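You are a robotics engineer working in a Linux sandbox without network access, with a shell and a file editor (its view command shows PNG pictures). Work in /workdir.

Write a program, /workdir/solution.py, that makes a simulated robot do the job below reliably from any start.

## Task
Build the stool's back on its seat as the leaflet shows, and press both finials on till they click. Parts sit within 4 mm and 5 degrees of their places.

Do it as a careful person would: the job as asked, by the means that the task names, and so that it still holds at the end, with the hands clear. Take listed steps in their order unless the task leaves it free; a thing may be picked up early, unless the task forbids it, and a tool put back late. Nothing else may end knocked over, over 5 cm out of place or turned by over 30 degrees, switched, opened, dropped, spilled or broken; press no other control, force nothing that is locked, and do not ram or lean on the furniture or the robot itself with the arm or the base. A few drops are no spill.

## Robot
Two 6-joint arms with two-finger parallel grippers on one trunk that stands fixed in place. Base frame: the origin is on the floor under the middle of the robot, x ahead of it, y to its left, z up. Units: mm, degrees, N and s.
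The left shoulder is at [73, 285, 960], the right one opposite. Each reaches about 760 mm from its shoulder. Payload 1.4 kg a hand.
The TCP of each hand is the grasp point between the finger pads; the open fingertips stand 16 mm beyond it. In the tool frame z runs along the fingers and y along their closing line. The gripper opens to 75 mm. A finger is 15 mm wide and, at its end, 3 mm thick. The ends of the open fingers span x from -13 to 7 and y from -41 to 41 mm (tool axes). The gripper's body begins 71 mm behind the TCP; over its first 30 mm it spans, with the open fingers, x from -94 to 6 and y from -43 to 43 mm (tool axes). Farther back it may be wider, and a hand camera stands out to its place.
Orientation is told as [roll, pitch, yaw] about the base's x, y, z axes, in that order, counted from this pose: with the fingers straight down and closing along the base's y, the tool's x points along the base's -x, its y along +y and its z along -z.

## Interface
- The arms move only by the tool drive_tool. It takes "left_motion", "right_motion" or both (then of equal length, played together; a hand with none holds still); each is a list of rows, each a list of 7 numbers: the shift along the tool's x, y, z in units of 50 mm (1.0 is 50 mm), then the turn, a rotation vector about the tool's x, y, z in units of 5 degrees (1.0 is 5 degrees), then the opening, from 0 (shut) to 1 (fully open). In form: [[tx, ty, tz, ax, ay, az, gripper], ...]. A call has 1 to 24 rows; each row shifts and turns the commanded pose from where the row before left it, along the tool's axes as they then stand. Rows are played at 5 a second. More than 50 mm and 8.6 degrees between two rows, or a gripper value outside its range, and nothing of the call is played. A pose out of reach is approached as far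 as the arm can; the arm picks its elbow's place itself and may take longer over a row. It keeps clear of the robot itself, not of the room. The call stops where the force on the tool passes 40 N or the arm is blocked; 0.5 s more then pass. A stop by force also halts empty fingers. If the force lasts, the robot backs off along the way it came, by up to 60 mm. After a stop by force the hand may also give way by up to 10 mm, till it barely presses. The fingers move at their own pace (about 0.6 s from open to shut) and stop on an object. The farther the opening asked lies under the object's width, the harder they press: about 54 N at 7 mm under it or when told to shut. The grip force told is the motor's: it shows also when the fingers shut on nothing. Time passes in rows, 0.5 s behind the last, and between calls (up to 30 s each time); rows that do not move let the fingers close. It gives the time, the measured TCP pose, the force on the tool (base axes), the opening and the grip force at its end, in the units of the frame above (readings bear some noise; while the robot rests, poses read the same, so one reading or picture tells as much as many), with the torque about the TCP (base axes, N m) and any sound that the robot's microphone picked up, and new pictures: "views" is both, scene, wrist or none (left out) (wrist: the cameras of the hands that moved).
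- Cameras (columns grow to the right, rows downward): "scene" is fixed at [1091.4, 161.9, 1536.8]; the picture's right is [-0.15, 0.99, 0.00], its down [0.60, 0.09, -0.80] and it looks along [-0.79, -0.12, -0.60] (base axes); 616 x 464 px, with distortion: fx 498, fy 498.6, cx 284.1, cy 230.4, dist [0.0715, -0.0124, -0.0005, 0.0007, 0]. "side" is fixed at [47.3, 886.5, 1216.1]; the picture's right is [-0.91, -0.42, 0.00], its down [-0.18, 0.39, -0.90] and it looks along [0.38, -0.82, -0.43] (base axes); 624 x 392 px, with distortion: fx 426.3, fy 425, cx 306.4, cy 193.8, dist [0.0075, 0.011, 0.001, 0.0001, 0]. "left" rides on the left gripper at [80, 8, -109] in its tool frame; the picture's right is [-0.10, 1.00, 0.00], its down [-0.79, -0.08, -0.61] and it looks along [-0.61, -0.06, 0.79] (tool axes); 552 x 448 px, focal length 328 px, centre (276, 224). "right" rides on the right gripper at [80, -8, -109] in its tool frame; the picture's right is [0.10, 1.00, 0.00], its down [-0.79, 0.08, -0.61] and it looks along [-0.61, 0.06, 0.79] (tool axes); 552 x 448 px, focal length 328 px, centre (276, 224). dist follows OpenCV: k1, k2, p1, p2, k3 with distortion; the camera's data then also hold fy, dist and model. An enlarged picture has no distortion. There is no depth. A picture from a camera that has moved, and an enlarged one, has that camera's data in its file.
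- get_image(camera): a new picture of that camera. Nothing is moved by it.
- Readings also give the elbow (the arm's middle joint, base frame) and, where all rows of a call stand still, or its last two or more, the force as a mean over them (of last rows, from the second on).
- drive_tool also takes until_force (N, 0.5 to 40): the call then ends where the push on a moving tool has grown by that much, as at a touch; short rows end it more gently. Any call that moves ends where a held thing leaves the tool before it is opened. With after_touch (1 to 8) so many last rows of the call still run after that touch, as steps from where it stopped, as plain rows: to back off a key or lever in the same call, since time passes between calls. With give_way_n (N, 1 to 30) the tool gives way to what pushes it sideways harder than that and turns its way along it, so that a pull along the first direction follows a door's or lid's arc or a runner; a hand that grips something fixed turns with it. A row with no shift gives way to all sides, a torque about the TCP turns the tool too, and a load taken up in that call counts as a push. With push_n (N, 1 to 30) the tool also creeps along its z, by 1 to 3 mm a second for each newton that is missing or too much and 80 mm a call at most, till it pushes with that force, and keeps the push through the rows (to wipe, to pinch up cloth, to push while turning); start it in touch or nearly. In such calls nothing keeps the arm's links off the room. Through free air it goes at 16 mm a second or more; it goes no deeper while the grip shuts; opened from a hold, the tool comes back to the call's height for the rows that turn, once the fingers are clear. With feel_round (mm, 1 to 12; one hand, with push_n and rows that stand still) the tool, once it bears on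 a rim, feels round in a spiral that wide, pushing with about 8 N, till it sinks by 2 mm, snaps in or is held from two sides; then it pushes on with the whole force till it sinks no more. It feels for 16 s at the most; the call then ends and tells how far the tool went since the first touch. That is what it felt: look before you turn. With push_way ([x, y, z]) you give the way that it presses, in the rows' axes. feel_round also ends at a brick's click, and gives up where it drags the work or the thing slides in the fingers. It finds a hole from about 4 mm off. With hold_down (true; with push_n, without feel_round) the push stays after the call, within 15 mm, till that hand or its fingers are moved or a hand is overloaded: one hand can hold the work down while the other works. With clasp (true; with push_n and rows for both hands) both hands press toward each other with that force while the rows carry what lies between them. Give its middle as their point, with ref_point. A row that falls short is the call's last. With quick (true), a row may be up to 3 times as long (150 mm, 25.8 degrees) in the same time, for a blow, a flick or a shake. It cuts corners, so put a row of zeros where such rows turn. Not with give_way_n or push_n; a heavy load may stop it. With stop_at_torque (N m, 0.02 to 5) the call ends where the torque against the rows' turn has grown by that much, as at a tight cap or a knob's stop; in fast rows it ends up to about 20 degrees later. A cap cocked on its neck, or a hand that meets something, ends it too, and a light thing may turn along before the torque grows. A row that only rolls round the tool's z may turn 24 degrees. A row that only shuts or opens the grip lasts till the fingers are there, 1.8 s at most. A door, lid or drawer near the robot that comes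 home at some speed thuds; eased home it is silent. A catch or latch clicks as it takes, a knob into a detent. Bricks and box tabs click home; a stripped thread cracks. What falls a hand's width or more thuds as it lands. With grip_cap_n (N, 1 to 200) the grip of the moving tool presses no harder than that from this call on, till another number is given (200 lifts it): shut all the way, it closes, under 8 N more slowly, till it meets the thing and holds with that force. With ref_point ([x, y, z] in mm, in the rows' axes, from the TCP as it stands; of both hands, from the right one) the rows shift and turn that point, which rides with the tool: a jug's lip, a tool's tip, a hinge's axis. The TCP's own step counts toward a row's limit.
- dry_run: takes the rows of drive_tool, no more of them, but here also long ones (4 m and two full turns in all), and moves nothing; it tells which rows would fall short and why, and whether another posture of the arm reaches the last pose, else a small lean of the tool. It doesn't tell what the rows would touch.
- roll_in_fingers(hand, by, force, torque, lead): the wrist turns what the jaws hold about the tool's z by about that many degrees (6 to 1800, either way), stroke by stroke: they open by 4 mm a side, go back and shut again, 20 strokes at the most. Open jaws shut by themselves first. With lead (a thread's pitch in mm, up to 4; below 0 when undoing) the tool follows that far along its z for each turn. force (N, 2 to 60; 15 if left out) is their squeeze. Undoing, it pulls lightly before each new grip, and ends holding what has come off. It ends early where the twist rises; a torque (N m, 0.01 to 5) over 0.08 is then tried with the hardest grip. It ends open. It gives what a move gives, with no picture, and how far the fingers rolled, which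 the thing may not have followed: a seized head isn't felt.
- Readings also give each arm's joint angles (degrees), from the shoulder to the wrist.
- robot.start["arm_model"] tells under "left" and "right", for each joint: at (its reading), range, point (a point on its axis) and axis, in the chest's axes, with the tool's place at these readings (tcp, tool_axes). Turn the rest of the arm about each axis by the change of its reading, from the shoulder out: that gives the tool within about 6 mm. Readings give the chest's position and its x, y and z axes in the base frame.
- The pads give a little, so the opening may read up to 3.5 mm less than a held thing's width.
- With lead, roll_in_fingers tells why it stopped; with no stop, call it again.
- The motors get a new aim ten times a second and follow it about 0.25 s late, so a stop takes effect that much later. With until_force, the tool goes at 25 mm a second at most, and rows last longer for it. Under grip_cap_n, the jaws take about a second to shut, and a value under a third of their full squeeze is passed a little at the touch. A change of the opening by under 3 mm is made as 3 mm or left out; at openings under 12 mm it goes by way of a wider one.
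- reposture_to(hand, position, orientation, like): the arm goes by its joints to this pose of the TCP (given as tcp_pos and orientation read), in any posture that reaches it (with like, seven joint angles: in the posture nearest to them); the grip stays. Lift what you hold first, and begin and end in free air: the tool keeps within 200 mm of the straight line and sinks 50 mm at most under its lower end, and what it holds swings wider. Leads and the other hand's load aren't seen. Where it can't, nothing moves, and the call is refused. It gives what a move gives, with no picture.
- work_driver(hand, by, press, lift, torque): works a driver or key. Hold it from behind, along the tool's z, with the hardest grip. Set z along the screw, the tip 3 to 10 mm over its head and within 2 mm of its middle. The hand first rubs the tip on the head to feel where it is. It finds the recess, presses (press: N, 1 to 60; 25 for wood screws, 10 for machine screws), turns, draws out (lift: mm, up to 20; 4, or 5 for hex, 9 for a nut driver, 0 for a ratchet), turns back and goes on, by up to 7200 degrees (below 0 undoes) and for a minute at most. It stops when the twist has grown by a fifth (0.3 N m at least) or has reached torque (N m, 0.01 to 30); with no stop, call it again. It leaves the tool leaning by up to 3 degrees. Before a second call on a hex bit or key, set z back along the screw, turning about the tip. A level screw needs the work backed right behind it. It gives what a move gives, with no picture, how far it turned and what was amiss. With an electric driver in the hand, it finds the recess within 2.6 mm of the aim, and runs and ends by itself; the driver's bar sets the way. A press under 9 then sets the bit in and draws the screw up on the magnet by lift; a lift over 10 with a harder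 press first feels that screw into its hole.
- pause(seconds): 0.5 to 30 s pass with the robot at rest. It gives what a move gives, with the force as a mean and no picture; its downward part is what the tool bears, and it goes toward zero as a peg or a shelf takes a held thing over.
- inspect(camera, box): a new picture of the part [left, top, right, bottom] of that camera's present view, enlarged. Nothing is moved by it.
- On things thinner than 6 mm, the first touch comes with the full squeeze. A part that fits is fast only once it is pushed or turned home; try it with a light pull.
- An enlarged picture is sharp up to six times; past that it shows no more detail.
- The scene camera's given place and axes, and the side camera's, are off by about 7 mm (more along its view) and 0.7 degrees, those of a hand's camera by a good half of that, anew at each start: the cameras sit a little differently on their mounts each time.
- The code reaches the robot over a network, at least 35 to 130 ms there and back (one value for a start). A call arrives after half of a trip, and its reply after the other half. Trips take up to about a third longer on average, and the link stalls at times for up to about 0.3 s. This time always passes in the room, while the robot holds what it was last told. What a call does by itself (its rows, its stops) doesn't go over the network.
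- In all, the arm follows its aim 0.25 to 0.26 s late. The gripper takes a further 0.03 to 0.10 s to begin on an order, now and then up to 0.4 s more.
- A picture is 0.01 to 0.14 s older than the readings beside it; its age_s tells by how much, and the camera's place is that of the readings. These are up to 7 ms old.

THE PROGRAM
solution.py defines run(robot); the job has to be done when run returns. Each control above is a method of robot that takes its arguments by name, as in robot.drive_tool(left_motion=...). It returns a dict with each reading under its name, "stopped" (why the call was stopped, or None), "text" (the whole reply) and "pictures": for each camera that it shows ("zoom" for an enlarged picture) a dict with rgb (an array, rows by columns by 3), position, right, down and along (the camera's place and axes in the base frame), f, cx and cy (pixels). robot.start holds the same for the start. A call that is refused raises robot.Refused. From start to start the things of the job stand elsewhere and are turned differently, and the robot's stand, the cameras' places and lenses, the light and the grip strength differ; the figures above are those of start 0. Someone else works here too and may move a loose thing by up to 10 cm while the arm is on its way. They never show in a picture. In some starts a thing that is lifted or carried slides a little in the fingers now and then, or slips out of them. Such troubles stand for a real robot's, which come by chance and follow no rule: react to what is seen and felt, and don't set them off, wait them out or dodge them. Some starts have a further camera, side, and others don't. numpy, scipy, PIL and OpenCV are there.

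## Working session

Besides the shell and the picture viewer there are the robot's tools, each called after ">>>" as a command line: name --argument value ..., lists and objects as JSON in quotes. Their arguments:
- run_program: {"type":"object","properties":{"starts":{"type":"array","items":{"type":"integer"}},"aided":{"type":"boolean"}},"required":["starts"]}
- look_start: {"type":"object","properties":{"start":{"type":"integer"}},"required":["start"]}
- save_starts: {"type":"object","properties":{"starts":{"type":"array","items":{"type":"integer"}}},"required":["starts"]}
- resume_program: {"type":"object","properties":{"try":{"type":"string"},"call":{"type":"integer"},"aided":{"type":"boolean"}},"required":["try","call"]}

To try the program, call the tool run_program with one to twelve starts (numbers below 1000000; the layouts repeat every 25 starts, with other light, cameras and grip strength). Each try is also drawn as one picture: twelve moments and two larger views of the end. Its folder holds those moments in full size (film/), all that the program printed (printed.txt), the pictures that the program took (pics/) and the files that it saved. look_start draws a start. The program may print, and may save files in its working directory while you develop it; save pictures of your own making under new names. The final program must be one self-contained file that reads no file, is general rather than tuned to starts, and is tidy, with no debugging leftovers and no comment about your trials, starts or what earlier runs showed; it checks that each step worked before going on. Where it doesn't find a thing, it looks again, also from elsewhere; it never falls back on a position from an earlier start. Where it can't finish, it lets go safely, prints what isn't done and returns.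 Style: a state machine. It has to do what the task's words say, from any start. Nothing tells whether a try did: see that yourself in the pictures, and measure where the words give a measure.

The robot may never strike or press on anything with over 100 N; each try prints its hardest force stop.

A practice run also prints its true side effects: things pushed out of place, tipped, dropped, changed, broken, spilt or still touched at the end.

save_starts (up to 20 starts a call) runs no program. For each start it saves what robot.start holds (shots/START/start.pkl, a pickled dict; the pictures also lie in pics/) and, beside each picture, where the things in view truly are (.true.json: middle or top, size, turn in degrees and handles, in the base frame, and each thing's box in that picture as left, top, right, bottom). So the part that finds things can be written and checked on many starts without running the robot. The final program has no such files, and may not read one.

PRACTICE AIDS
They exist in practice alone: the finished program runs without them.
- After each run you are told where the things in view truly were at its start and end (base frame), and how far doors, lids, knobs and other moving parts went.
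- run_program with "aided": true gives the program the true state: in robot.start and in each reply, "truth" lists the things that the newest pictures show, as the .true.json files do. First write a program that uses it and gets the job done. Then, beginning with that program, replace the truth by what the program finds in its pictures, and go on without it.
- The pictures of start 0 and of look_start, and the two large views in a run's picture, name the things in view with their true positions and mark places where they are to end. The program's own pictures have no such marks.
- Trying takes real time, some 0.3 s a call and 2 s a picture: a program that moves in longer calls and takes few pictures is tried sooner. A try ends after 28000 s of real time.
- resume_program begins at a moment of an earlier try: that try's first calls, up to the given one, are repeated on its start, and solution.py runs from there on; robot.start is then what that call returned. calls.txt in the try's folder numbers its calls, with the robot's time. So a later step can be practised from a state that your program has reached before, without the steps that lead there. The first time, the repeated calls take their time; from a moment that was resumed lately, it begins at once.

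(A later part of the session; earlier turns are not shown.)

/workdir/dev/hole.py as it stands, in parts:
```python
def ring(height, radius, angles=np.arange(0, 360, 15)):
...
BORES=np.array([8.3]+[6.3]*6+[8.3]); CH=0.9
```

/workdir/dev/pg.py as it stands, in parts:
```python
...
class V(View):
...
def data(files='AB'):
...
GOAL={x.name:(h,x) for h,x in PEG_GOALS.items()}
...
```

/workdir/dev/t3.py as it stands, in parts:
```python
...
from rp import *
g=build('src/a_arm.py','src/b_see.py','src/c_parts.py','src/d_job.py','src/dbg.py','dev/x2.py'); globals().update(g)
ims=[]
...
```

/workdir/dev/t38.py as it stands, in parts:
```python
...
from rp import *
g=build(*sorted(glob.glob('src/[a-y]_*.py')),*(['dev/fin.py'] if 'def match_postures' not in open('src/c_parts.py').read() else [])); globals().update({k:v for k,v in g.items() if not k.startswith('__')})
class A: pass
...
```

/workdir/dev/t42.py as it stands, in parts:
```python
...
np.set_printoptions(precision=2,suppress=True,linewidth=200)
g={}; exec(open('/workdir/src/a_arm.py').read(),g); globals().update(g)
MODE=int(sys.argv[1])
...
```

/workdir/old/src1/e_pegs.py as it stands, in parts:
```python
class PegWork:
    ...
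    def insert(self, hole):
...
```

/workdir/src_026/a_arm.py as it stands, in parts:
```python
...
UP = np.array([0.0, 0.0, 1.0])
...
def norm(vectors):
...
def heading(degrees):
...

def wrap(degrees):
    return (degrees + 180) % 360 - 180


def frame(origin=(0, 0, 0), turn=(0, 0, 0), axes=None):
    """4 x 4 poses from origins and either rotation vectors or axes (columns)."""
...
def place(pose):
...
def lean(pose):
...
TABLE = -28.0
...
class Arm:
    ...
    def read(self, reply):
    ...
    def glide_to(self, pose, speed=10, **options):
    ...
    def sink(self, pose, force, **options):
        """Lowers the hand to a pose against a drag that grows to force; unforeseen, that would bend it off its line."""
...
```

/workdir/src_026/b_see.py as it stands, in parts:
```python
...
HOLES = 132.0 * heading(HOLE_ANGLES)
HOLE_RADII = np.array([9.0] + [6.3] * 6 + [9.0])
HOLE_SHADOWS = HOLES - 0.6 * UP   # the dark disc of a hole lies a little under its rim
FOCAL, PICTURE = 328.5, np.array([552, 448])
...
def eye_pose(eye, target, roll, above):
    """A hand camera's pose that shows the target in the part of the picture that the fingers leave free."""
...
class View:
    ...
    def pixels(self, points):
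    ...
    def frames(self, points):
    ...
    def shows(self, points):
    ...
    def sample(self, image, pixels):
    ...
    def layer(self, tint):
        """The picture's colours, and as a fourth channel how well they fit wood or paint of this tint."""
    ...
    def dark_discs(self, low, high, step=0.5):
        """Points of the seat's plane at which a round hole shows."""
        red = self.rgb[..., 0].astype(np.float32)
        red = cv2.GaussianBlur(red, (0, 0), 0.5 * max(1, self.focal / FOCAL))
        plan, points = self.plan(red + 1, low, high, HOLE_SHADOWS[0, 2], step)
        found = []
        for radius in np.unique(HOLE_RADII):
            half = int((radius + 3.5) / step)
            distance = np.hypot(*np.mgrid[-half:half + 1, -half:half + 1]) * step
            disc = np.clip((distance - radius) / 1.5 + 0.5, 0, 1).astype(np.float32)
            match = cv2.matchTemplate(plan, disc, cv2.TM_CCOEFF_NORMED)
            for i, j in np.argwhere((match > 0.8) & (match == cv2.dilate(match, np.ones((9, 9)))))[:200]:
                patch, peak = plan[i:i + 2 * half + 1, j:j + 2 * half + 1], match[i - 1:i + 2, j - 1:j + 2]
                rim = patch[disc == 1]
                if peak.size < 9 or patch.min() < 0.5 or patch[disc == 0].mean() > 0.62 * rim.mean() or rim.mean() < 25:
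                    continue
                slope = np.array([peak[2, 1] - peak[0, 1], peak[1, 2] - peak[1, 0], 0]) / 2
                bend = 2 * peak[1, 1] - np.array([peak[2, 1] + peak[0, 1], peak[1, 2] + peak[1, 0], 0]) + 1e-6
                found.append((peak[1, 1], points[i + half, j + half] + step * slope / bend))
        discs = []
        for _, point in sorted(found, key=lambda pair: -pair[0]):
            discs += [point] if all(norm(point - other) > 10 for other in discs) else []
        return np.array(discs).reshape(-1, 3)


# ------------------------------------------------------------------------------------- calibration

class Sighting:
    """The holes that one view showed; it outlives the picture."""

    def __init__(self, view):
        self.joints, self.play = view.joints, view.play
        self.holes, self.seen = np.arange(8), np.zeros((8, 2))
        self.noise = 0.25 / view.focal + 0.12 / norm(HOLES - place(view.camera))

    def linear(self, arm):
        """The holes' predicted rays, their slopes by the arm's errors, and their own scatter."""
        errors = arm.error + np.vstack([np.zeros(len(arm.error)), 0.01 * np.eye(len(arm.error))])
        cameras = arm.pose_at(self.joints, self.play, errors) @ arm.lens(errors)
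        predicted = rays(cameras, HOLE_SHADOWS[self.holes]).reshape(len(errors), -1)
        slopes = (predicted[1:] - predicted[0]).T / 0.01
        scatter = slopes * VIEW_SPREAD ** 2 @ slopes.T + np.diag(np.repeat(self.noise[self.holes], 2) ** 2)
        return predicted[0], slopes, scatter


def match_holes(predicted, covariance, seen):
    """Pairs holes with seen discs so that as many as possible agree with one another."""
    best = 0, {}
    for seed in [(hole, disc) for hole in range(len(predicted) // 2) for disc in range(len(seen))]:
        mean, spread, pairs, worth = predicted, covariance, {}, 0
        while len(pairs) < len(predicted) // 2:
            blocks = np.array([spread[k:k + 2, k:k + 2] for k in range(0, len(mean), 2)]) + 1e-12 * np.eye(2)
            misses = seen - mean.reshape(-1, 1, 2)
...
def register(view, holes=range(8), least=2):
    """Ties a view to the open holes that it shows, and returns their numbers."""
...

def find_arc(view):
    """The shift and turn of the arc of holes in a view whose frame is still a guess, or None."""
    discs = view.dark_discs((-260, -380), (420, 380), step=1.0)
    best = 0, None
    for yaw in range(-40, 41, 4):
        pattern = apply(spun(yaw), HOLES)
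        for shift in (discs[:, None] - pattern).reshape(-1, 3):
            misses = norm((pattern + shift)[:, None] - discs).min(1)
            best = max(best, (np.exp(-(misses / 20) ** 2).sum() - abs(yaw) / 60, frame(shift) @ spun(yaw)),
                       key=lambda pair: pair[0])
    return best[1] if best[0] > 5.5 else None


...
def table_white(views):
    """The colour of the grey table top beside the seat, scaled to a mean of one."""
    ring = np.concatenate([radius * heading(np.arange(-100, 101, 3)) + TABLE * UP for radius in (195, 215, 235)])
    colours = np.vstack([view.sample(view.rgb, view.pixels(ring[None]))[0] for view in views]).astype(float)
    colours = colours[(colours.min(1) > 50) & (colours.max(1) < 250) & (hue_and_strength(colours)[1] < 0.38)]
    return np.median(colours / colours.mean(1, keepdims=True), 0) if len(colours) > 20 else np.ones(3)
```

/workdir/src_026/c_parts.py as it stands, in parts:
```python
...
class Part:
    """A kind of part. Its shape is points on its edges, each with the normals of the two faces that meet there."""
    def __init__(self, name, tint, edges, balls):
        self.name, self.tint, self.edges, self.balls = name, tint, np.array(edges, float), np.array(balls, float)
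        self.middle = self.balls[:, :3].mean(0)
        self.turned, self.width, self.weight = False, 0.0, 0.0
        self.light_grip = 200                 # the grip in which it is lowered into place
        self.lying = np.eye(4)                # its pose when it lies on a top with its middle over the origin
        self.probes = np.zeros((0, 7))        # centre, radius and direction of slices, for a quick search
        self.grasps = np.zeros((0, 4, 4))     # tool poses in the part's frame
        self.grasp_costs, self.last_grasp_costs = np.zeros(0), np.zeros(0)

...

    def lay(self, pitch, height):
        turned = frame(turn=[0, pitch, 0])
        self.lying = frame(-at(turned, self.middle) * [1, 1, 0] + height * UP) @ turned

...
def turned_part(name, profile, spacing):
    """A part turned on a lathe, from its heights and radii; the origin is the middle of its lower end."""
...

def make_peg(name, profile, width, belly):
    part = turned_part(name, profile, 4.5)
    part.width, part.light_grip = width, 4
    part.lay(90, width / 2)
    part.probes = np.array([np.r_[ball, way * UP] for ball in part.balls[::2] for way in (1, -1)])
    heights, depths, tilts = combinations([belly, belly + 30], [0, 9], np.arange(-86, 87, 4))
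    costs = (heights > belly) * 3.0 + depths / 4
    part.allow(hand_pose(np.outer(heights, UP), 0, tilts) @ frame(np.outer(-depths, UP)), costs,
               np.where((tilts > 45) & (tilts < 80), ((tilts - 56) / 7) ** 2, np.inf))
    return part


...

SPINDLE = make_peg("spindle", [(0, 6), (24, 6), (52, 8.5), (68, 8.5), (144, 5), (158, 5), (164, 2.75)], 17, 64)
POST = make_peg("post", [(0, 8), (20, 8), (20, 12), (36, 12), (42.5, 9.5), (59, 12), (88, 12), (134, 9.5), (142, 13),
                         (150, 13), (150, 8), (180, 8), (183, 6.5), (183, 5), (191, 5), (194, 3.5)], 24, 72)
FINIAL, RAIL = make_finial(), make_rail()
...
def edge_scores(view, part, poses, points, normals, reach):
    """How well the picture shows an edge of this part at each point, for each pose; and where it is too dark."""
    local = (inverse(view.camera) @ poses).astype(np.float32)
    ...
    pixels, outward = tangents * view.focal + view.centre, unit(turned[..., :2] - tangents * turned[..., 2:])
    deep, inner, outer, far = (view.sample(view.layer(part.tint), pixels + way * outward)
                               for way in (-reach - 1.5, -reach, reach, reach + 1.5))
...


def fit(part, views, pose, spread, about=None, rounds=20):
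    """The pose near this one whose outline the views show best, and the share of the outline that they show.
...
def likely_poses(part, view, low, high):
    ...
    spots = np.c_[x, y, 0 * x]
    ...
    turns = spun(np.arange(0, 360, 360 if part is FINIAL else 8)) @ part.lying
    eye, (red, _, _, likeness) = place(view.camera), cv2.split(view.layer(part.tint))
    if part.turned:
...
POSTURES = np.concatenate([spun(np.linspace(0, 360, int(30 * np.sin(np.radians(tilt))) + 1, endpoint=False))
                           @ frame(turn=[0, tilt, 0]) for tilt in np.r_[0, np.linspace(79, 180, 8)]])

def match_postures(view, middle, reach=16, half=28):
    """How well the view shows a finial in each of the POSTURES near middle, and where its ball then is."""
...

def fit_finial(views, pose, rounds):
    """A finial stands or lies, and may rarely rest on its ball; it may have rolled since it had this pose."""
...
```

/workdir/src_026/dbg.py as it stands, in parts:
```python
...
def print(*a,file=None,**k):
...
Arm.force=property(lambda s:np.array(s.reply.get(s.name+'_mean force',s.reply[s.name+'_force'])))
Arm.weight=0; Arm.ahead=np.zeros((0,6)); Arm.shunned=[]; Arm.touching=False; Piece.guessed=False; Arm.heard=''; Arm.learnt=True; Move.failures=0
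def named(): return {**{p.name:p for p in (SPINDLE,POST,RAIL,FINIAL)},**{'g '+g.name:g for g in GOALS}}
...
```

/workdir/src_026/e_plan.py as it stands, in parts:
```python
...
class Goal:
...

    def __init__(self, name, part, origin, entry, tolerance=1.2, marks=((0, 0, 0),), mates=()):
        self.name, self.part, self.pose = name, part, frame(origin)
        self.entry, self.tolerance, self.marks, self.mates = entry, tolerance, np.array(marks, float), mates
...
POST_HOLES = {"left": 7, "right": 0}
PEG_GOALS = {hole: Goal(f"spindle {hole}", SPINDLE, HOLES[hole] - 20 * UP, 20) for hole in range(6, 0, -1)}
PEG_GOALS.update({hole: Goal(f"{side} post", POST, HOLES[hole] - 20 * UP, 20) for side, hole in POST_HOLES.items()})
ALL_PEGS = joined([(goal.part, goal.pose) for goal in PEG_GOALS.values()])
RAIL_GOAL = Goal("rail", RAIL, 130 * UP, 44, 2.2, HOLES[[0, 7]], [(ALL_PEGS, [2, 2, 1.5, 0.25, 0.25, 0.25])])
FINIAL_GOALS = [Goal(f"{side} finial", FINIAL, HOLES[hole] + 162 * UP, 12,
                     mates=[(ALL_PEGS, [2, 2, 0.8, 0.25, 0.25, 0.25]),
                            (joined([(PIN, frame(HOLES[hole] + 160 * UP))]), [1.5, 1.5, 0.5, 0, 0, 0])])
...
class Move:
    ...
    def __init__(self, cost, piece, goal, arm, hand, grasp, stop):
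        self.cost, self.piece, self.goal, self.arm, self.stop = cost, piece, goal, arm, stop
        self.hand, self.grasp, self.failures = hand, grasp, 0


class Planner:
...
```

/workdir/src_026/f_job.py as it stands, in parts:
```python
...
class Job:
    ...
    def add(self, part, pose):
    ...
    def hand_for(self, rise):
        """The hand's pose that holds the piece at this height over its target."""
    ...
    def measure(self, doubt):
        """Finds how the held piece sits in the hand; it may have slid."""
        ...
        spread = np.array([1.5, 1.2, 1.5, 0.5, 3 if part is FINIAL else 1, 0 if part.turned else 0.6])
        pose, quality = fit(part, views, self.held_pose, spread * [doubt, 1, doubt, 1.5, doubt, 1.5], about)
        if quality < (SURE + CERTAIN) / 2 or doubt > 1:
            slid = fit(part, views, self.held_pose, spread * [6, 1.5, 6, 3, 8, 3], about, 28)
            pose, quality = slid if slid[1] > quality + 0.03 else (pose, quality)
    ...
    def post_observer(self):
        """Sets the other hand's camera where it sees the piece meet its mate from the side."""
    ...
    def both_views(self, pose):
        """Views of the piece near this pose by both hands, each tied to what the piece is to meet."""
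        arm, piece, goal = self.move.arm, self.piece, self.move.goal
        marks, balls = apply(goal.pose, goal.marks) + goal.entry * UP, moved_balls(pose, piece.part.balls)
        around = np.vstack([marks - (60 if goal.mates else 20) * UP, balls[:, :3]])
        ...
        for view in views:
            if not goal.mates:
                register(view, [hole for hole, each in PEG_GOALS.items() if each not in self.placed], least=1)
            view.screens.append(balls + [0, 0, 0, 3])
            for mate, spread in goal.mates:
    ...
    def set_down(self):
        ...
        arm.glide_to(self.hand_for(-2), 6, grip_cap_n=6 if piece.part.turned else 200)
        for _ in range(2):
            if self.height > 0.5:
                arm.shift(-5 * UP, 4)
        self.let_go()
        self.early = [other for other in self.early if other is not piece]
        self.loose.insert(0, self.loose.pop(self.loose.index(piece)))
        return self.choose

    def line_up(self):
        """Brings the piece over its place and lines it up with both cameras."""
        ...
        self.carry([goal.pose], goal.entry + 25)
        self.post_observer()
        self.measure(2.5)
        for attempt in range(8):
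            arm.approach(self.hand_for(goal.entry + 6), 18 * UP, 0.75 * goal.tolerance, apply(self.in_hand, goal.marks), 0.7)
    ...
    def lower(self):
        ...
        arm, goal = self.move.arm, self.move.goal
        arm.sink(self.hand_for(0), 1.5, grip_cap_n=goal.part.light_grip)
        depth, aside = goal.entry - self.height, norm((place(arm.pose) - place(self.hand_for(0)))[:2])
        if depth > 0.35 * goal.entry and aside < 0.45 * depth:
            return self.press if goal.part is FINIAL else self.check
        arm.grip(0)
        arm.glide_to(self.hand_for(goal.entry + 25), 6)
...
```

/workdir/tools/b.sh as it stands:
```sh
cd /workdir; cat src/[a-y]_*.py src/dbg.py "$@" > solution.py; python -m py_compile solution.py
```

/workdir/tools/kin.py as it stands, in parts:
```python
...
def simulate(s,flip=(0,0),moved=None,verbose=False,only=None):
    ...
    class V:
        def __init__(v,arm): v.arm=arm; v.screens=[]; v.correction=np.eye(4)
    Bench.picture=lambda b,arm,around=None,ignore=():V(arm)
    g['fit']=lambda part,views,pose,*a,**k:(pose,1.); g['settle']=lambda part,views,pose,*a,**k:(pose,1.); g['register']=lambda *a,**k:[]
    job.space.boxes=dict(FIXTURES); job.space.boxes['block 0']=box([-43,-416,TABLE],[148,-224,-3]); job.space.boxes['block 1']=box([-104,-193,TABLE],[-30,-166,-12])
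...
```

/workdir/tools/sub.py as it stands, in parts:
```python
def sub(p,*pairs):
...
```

```bash
cd /workdir; cat > tmp/ed.py <<'EOF'
from sub import sub
sub('a_arm.py',('''def wrap(degrees):''','''def ring(height, radius, angles=range(0, 360, 20)):
    return height * UP + radius * heading(angles)


def wrap(degrees):'''))
sub('b_see.py',
('''HOLE_SHADOWS =''','''BORES, CHAMFER = np.array([8.3] + [6.3] * 6 + [8.3]), 0.9
HOLE_SHADOWS ='''),
('''    ring = np.concatenate([radius * heading(np.arange(-100, 101, 3)) + TABLE * UP for radius in (195, 215, 235)])
    colours = np.vstack([view.sample(view.rgb, view.pixels(ring[None]))[0] for view in views]).astype(float)''',
'''    band = np.vstack([ring(TABLE, radius, range(-100, 101, 3)) for radius in (195, 215, 235)])
    colours = np.vstack([view.sample(view.rgb, view.pixels(band)) for view in views]).astype(float)'''),
('''        return np.array(discs).reshape(-1, 3)

''','''        return np.array(discs).reshape(-1, 3)


class Cutout:
    """A square of a view round a point, across the line of sight, in which shapes are matched.

    The shapes are up to half steps wide to each side, and are shifted by up to reach steps.
    """

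    def __init__(self, view, middle, half, reach, step):
        self.middle, self.half, self.step = middle, half, step
        self.axes, self.distance = eye_pose(place(view.camera), middle, 0, 0)[:3, :3], norm(middle - place(view.camera))
        grid = np.stack(np.meshgrid(*[np.arange(-half - reach, half + reach + 1)] * 2), -1)
        self.points = middle + step * grid @ self.axes[:, :2].T
        self.shifts = self.points[half:-half, half:-half] - middle
        self.red, _, _, self.likeness = cv2.split(view.sample(view.layer("glossy"), view.pixels(self.points)))

    def shape(self, *offsets):
        """The filled outline of points that lie at these offsets from the middle."""
        rim = np.vstack(offsets) @ self.axes
        rim = rim[:, :2] / (1 + rim[:, 2:] / self.distance) / self.step + self.half
        blank = np.zeros((2 * self.half + 1,) * 2, np.uint8)
        return cv2.fillConvexPoly(blank, cv2.convexHull((16 * rim).astype(np.int32)), 255, cv2.LINE_AA, 4) / np.float32(255)


def under(mask, image):
    """The sum of the image under the mask, for each shift of the mask."""
    return cv2.matchTemplate(image.astype(np.float32), mask.astype(np.float32), cv2.TM_CCORR)

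'''),
('''def find_arc(view):''','''def tie_to_hole(view, hole):
    """Corrects a view by one hole, whose far side a peg may hide, if it shows that hole."""
    cut, bore = Cutout(view, HOLES[hole], 44, 28, 0.25), BORES[hole]
    shown = view.frames(cut.points)
    if shown.mean() < 0.5:
        return
    black, wood = np.percentile(cut.red[shown], [0.7, 30])
    dark = np.clip((0.35 * wood + 0.65 * black - cut.red) / (0.3 * (wood - black) + 1) + 0.5, 0, 1) * shown
    disc = cut.shape(ring(0, bore + CHAMFER)) * cut.shape(ring(-CHAMFER, bore))
    near_side = disc * (1 - cut.shape(ring(2, bore + CHAMFER), ring(30, bore + CHAMFER)))
    match = under(disc / disc.sum(), dark) - under(near_side / near_side.sum(), shown - dark) / 2 - 0.002 * norm(cut.shifts) ** 2
    if match.max() > 0.25 and black < 0.5 * wood:
        view.correction = frame(-cut.shifts[match > match.max() - 0.02].mean(0)) @ view.correction


def find_arc(view):'''))
s=open('/workdir/src/c_parts.py').read()
a=s.index('def match_postures'); b=s.index('def fit_finial')
sub('c_parts.py',(s[a:b],'''def match_postures(view, middle):
    """How well the view shows a finial in each of the POSTURES near middle, and where its ball then is."""
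    cut = Cutout(view, middle, 28, 16, 1.0)
    shown = view.shows(cut.points[::3, ::3].reshape(-1, 3)).reshape(len(cut.points[::3]), -1).astype(np.float32)
    telling = cv2.resize(shown, cut.red.shape) * np.clip((cut.red - 30) / 25, 0, 1)
    wood, light = np.clip((cut.likeness - 0.58) / 0.2, -1, 1) * telling - 0.15, np.log(cut.red + 12)

    def shape(pose, *rings):
        return cut.shape((np.vstack(rings) - FINIAL.middle) @ pose[:3, :3].T)

    def mean_light(pose, *rings):
        mask = shape(pose, *rings)
        return under(mask / mask.sum(), light)

    ball, scores, middles = np.clip(15.3 - np.hypot(*np.mgrid[-28:29, -28:29]), 0, 1), [], []
    for pose in POSTURES:
        match = under(np.maximum(ball, shape(pose, ring(0, 10.5), ring(4, 10.5), ring(11, 8.5))), wood)
        facing = pose[:3, 2] @ cut.axes[:, 2] - 0.2
        if facing > 0:  # then its bore shows, darker than all sides of its underside
            sides = [mean_light(pose, ring(0, 7, arc), ring(0, 9, arc)) for arc in np.add.outer([0, 90, 180, 270], [-25, 0, 25])]
            match += 80 * facing * np.clip((np.min(sides, 0) - mean_light(pose, ring(0, 3.5))) / 0.2 - 0.5, -1, 1)
        scores.append(match.max())
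        middles.append(middle + cut.shifts.reshape(-1, 3)[match.argmax()])
    return np.array(scores), np.array(middles)


'''),
('''    def lay(self, pitch, height):''','''    def tint_at(self, pose):
        """A peg that lies shines, as a finial does."""
        return "glossy" if self.turned and lean(pose) > 35 else self.tint

    def lay(self, pitch, height):'''),
('''view.sample(view.layer(part.tint), pixels + way * outward)''','''view.sample(view.layer(part.tint_at(poses[0])), pixels + way * outward)'''),
('''cv2.split(view.layer(part.tint))''','''cv2.split(view.layer(part.tint_at(part.lying)))'''),
('''        self.light_grip = 200 ''','''        self.leading = self                   # the piece of its shape by which it is lined up
        self.light_grip = 200 '''),
('''def make_peg(name, profile, width, belly):
    part = turned_part(name, profile, 4.5)
''','''def make_peg(name, profile, width, belly, tilt):
    """It is set in with the fingers at its belly, raised by tilt or more, so that its top clears the palm."""
    part = turned_part(name, profile, 4.5)
    part.leading = Part(name, part.tint, part.edges[part.edges[:, 0, 2] < belly + 18], part.balls)
'''),
('''np.where((tilts > 45) & (tilts < 80), ((tilts - 56) / 7) ** 2, np.inf))''','''np.where((tilts >= tilt) & (tilts < 80) & (heights == belly), ((tilts - tilt - 4) / 7) ** 2, np.inf))'''),
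('(164, 2.75)], 17, 64)','(164, 2.75)], 17, 64, 50)'),
('(194, 3.5)], 24, 72)','(194, 3.5)], 24, 70, 59)'))
sub('e_plan.py',
('''tolerance=1.2, marks=((0, 0, 0),), mates=()):
        self.name, self.part, self.pose = name, part, frame(origin)''','''tolerance=1.2, marks=((0, 0, 0),), mates=(), hole=None):
        self.name, self.part, self.pose, self.hole = name, part, frame(origin), hole'''),
('''HOLES[hole] - 20 * UP, 20) for hole in range''','''HOLES[hole] - 20 * UP, 20, hole=hole) for hole in range'''),
('''HOLES[hole] - 20 * UP, 20) for side, hole''','''HOLES[hole] - 20 * UP, 20, hole=hole) for side, hole'''),
('[2, 2, 1.5, 0.25, 0.25, 0.25]','[2, 2, 1.5, 0.25, 0.25, 0.4]'),
('[2, 2, 0.8, 0.25, 0.25, 0.25]','[2, 2, 0.8, 0.25, 0.25, 0.4]'),
('''        self.hand, self.grasp, self.failures = hand, grasp, 0
''','''        self.hand, self.grasp, self.failures = hand, grasp, 0
        self.ties = {}  # for each arm, how its last view of the goal had to be corrected
'''))
sub('f_job.py',
('''fit(part, views, self.held_pose, spread * [doubt''','''fit(part.leading, views, self.held_pose, spread * [doubt'''),
('''slid = fit(part, views''','''slid = fit(part.leading, views'''),
('''            if not goal.mates:
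                register(view, [hole for hole, each in PEG_GOALS.items() if each not in self.placed], least=1)
''','''            if view.arm in ties:
                view.jitter, view.correction = ties[view.arm]
            elif goal.hole is not None:
                register(view, [hole for hole, each in PEG_GOALS.items() if each not in self.placed], least=1)
            if goal.hole is not None and self.in_hand is not None:
                tie_to_hole(view, goal.hole)
                ties[view.arm] = view.jitter, view.correction
'''),
('''        arm, piece, goal = self.move.arm, self.piece, self.move.goal
        marks, balls''','''        arm, piece, goal, ties = self.move.arm, self.piece, self.move.goal, self.move.ties
        marks, balls'''),
('''        self.post_observer()
        self.measure(2.5)''','''        self.post_observer()
        self.move.ties.clear()
        self.measure(2.5)'''),
('''        arm.sink(self.hand_for(0), 1.5, grip_cap_n=goal.part.light_grip)
        depth, aside = goal.entry - self.height, norm((place(arm.pose) - place(self.hand_for(0)))[:2])
        if depth > 0.35 * goal.entry and aside < 0.45 * depth:
            return self.press if goal.part is FINIAL else self.check
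''','''        for _ in range(2):
            arm.sink(self.hand_for(0), 1.5, grip_cap_n=goal.part.light_grip)
            depth, aside = goal.entry - self.height, norm((place(arm.pose) - place(self.hand_for(0)))[:2])
            if depth > 0.35 * goal.entry and aside < 0.45 * depth:
                return self.press if goal.part is FINIAL else self.check
            if depth < 0.4 * goal.entry:
                break
            arm.glide_to(self.hand_for(self.height), 4)  # it has caught half-way
'''))
EOF
PYTHONPATH=tools python tmp/ed.py; grep -n "ring" src/*.py | grep -v "bearing\|during\|Bring" | cut -c1-150; head -30 dev/t51.py
```

```text
src/a_arm.py:47:def ring(height, radius, angles=range(0, 360, 20)):
src/b_see.py:224:    disc = cut.shape(ring(0, bore + CHAMFER)) * cut.shape(ring(-CHAMFER, bore))
src/b_see.py:225:    near_side = disc * (1 - cut.shape(ring(2, bore + CHAMFER), ring(30, bore + CHAMFER)))
src/b_see.py:268:    band = np.vstack([ring(TABLE, radius, range(-100, 101, 3)) for radius in (195, 215, 235)])
src/c_parts.py:351:    def shape(pose, *rings):
src/c_parts.py:352:        return cut.shape((np.vstack(rings) - FINIAL.middle) @ pose[:3, :3].T)
src/c_parts.py:354:    def mean_light(pose, *rings):
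src/c_parts.py:355:        mask = shape(pose, *rings)
src/c_parts.py:360:        match = under(np.maximum(ball, shape(pose, ring(0, 10.5), ring(4, 10.5), ring(11, 8.5))), wood)
src/c_parts.py:363:            sides = [mean_light(pose, ring(0, 7, arc), ring(0, 9, arc)) for arc in np.add.outer([0, 90, 180, 270], [-25, 0, 25])]
src/c_parts.py:364:            match += 80 * facing * np.clip((np.min(sides, 0) - mean_light(pose, ring(0, 3.5))) / 0.2 - 0.5, -1, 1)
src/e_plan.py:53:    """One carry: an arm takes a piece with the hand at a pose and brings it to a stop or, with none, to the goal."""
import sys; sys.path.insert(0,'/workdir/dev')
from pg import *
exec(open('dev/hole.py').read())
R={}; ims=[]; sel=0
for i,d in enumerate(data()):
    if d['state']!='line_up': continue
    h,goal=GOAL[d['goal']]; part=goal.part
    hover=place(d['pose'])[2]<12
    for j,x in enumerate(d['views']):
        v=V(x); Q=(0,0); s=find_hole(v,h,d['pose'])
        ax=eye_pose(place(v.camera),HOLES[h],0,0)[:3,:3]
        R.setdefault((part.name,'own' if j==0 else 'obs',bool(hover),h in v.reg),[]).append((*(s@ax)[:2],*Q) if s is not None else (0,0,0,0))
        if part.name==sys.argv[1] and 'sink' in d:
            P=HOLES[h]+ring(0,BORES[h]+CH)
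            ims.append(crop(v,HOLES[h]+3*UP,36,[(P,(255,255,0))]+([(P+s,(0,255,0))] if s is not None else []),'%s #%d %s q%.2f %.2f %s'%(d['run'][9:],d['n'],d['goal'][:5],*Q,'R'*(h in v.reg))))
for k,v in sorted(R.items()):
    v=np.array(v); ok=v[:,2]>0
    print(k,len(v),'ok',ok.sum(),*(['q %.2f b %.2f mean %.2f %.2f sd %.2f %.2f max %.1f %.1f'%(np.median(v[ok,2]),v[ok,3].max(),*v[ok,:2].mean(0),*v[ok,:2].std(0),*abs(v[ok,:2]).max(0))] if ok.any() else []))
cv2.imwrite('tmp/a.png',mont(ims[:56],8,224,224))
```

```bash
cd /workdir; cat > dev/t54.py <<'EOF'
import sys; sys.path.insert(0,'/workdir/dev')
from pg import *
R={}
for i,d in enumerate(data()):
    if d['state']!='line_up': continue
    h,goal=GOAL[d['goal']]; part=goal.part; hover=place(d['pose'])[2]<12
    for j,x in enumerate(d['views']):
        v=V(x); tie_to_hole(v,h); s=-place(v.correction); ax=eye_pose(place(v.camera),HOLES[h],0,0)[:3,:3]
        R.setdefault((part.name,'own' if j==0 else 'obs',bool(hover),h in v.reg),[]).append((s@ax)[:2])
for k,v in sorted(R.items()):
    v=np.array(v); ok=norm(v)>0
    print(k,len(v),'ok',ok.sum(),*(['mean %.2f %.2f sd %.2f %.2f max %.1f %.1f'%(*v[ok,:2].mean(0),*v[ok,:2].std(0),*abs(v[ok,:2]).max(0))] if ok.any() else []))
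EOF
export OMP_NUM_THREADS=1; nproc; (python dev/t54.py > tmp/o1 2>&1 &  python dev/t44.py look > tmp/o2 2>&1 ; wait); cat tmp/o1 tmp/o2 | tail -30
```

```text
1
('post', 'obs', False, False) 25 ok 25 mean -2.82 1.64 sd 2.04 1.18 max 6.2 3.6
('post', 'obs', False, True) 10 ok 9 mean 0.25 0.61 sd 0.17 0.35 max 0.5 1.1
('post', 'obs', True, False) 52 ok 49 mean -1.66 1.27 sd 1.92 0.95 max 5.2 3.4
('post', 'obs', True, True) 14 ok 14 mean -0.05 0.62 sd 0.10 0.29 max 0.2 1.1
('post', 'own', False, False) 35 ok 6 mean -0.93 0.77 sd 0.51 1.41 max 2.0 3.0
('post', 'own', True, False) 64 ok 54 mean -1.09 0.58 sd 0.85 1.63 max 3.3 3.6
('post', 'own', True, True) 2 ok 2 mean -1.00 -0.16 sd 0.25 0.09 max 1.3 0.2
('spindle', 'obs', False, False) 4 ok 4 mean -0.00 1.01 sd 0.34 0.58 max 0.5 1.6
('spindle', 'obs', False, True) 69 ok 69 mean 0.00 0.85 sd 0.16 0.23 max 0.4 1.6
('spindle', 'obs', True, False) 34 ok 31 mean -0.32 1.17 sd 0.29 0.40 max 0.9 2.0
('spindle', 'obs', True, True) 69 ok 69 mean -0.19 0.58 sd 0.21 0.25 max 0.8 1.1
('spindle', 'own', False, False) 70 ok 22 mean -0.72 -0.13 sd 1.26 1.17 max 4.4 3.7
('spindle', 'own', False, True) 3 ok 3 mean -0.14 0.78 sd 0.05 0.09 max 0.2 0.9
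('spindle', 'own', True, False) 75 ok 75 mean -0.27 0.04 sd 0.71 0.88 max 1.8 2.5
('spindle', 'own', True, True) 28 ok 28 mean -0.20 0.42 sd 0.13 0.13 max 0.6 0.7
[0.84 0.88 0.92 0.93] [0.655 0.74  0.87  0.91 ] 2.5810486511750654
```

```bash
cd /workdir; export OMP_NUM_THREADS=1; sed -i "s/g\['register'\]=lambda \*a,\*\*k:\[\]/g['register']=g['tie_to_hole']=lambda *a,**k:[]/; s/v.correction=np.eye(4)$/v.correction=np.eye(4); v.jitter=0/" tools/kin.py; sed -i "s/Move.failures=0/Move.failures=0; Move.ties={}/" src/dbg.py; timeout 550 python tools/kin.py 8 15 21 v 2>&1 | tail -45
```

```text
right spindle no. 3 [ -18. -250.   61.] cost 6 tilt 54 head 0 spindle 6
right spindle no. 6 [ -18. -320.   61.] cost 7 tilt 58 head -7 spindle 5
right spindle no. 7 [  52. -250.   61.] cost 7 tilt 54 head 0 spindle 4
right spindle no. 8 [  52. -320.   61.] cost 6 tilt 54 head -7 spindle 3
right spindle no. 5 [  52. -390.   61.] cost 6 tilt 54 head -15 spindle 2
right spindle no. 4 [ 122. -320.   61.] cost 6 tilt 54 head -7 spindle 1
right post no. 2 [ 122. -250.   76.] cost 7 tilt 61 head 0 left post
right post no. 1 [ 122. -390.   76.] cost 6 tilt 61 head -15 right post
left rail no. 9 [-14. 356. -12.] cost 29 tilt 0 head -54 (array([-20., 335., -12.]), 0)
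right rail no. 9 [-20. 335. -12.] cost 10 tilt 45 head 24 rail
right finial no. 10 [ -68. -263.  -13.] cost 25 tilt 44 head -20 (array([-112., -105.,   22.]), 0)
right finial no. 10 [-112. -105.   22.] cost 6 tilt 25 head 22 right finial
right finial no. 11 [-163. -251.  -13.] cost 27 tilt -18 head 57 (array([-112.,   35.,   22.]), 0)
left finial no. 11 [-112.   35.   22.] cost 8 tilt 30 head -45 left finial
8 (0, 0) placed 11 rS6 rS7 rS7 rS6 rS6 rS6 rP7 rP6 lR29* rR10 rF25* rF6 rF27* lF8 t 520 cpu 36 
right spindle no. 5 [  52. -390.   61.] cost 5 tilt 54 head 0 spindle 6
right spindle no. 6 [ -18. -320.   61.] cost 7 tilt 50 head 15 spindle 5
right spindle no. 8 [  52. -320.   61.] cost 6 tilt 54 head 0 spindle 4
right spindle no. 4 [ 122. -320.   61.] cost 6 tilt 54 head 0 spindle 3
right spindle no. 3 [ -18. -250.   61.] cost 5 tilt 50 head 30 spindle 2
right spindle no. 7 [  52. -250.   61.] cost 4 tilt 54 head 0 spindle 1
right post no. 2 [ 122. -250.   76.] cost 7 tilt 61 head 0 left post
right post no. 1 [ 122. -390.   76.] cost 5 tilt 61 head -15 right post
left rail no. 9 [ 18. 364. -12.] cost 7 tilt 35 head -30 rail
right finial no. 10 [ 219. -387.  -13.] cost 24 tilt 39 head -20 (array([-112., -105.,   22.]), 0)
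right finial no. 10 [-112. -105.   22.] cost 4 tilt 15 head 37 right finial
right finial no. 11 [-100. -377.  -13.] cost 27 tilt -18 head -66 (array([-112., -105.,   22.]), 0)
left finial no. 11 [-112. -105.   22.] cost 6 tilt 20 head -60 left finial
15 (1, 1) placed 11 rS5 rS7 rS6 rS6 rS5 rS4 rP7 rP5 lR7 rF24* rF4 rF27* lF6 t 509 cpu 49 
right spindle no. 5 [  52. -390.   61.] cost 5 tilt 54 head 0 spindle 6
right spindle no. 3 [ -18. -250.   61.] cost 7 tilt 50 head -22 spindle 5
right spindle no. 7 [  52. -250.   61.] cost 6 tilt 54 head 0 spindle 4
right spindle no. 6 [ -18. -320.   61.] cost 6 tilt 54 head -37 spindle 3
right spindle no. 8 [  52. -320.   61.] cost 5 tilt 54 head 0 spindle 2
right spindle no. 4 [ 122. -320.   61.] cost 5 tilt 54 head 0 spindle 1
right post no. 2 [ 122. -250.   76.] cost 7 tilt 61 head 7 left post
right post no. 1 [ 122. -390.   76.] cost 5 tilt 61 head -7 right post
left rail no. 9 [ 26. 331. -12.] cost 7 tilt 35 head -40 rail
right finial no. 10 [ -59. -286.  -13.] cost 54 tilt 20 head 1 (array([-70., -35.,  15.]), 79)
right finial no. 10 [-70. -35.  15.] cost 24 tilt 48 head 80 (array([-112., -105.,   22.]), 0)
right finial no. 10 [-112. -105.   22.] cost 5 tilt 20 head 45 right finial
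right finial no. 11 [-153. -267.  -13.] cost 27 tilt -34 head -93 (array([-112.,   35.,   22.]), 0)
left finial no. 11 [-112.   35.   22.] cost 5 tilt 20 head -52 left finial
21 (1, 0) placed 11 rS5 rS7 rS6 rS6 rS5 rS5 rP7 rP5 lR7 rF54* rF24* rF5 rF27* lF5 t 524 cpu 66 
```

```bash
cd /workdir; sh tools/b.sh; python -c "import ast;ast.parse(open('solution.py').read())"; df -h /workdir | tail -1
```

```text
/dev/vda        252G  4.3G   77G   6% /
```

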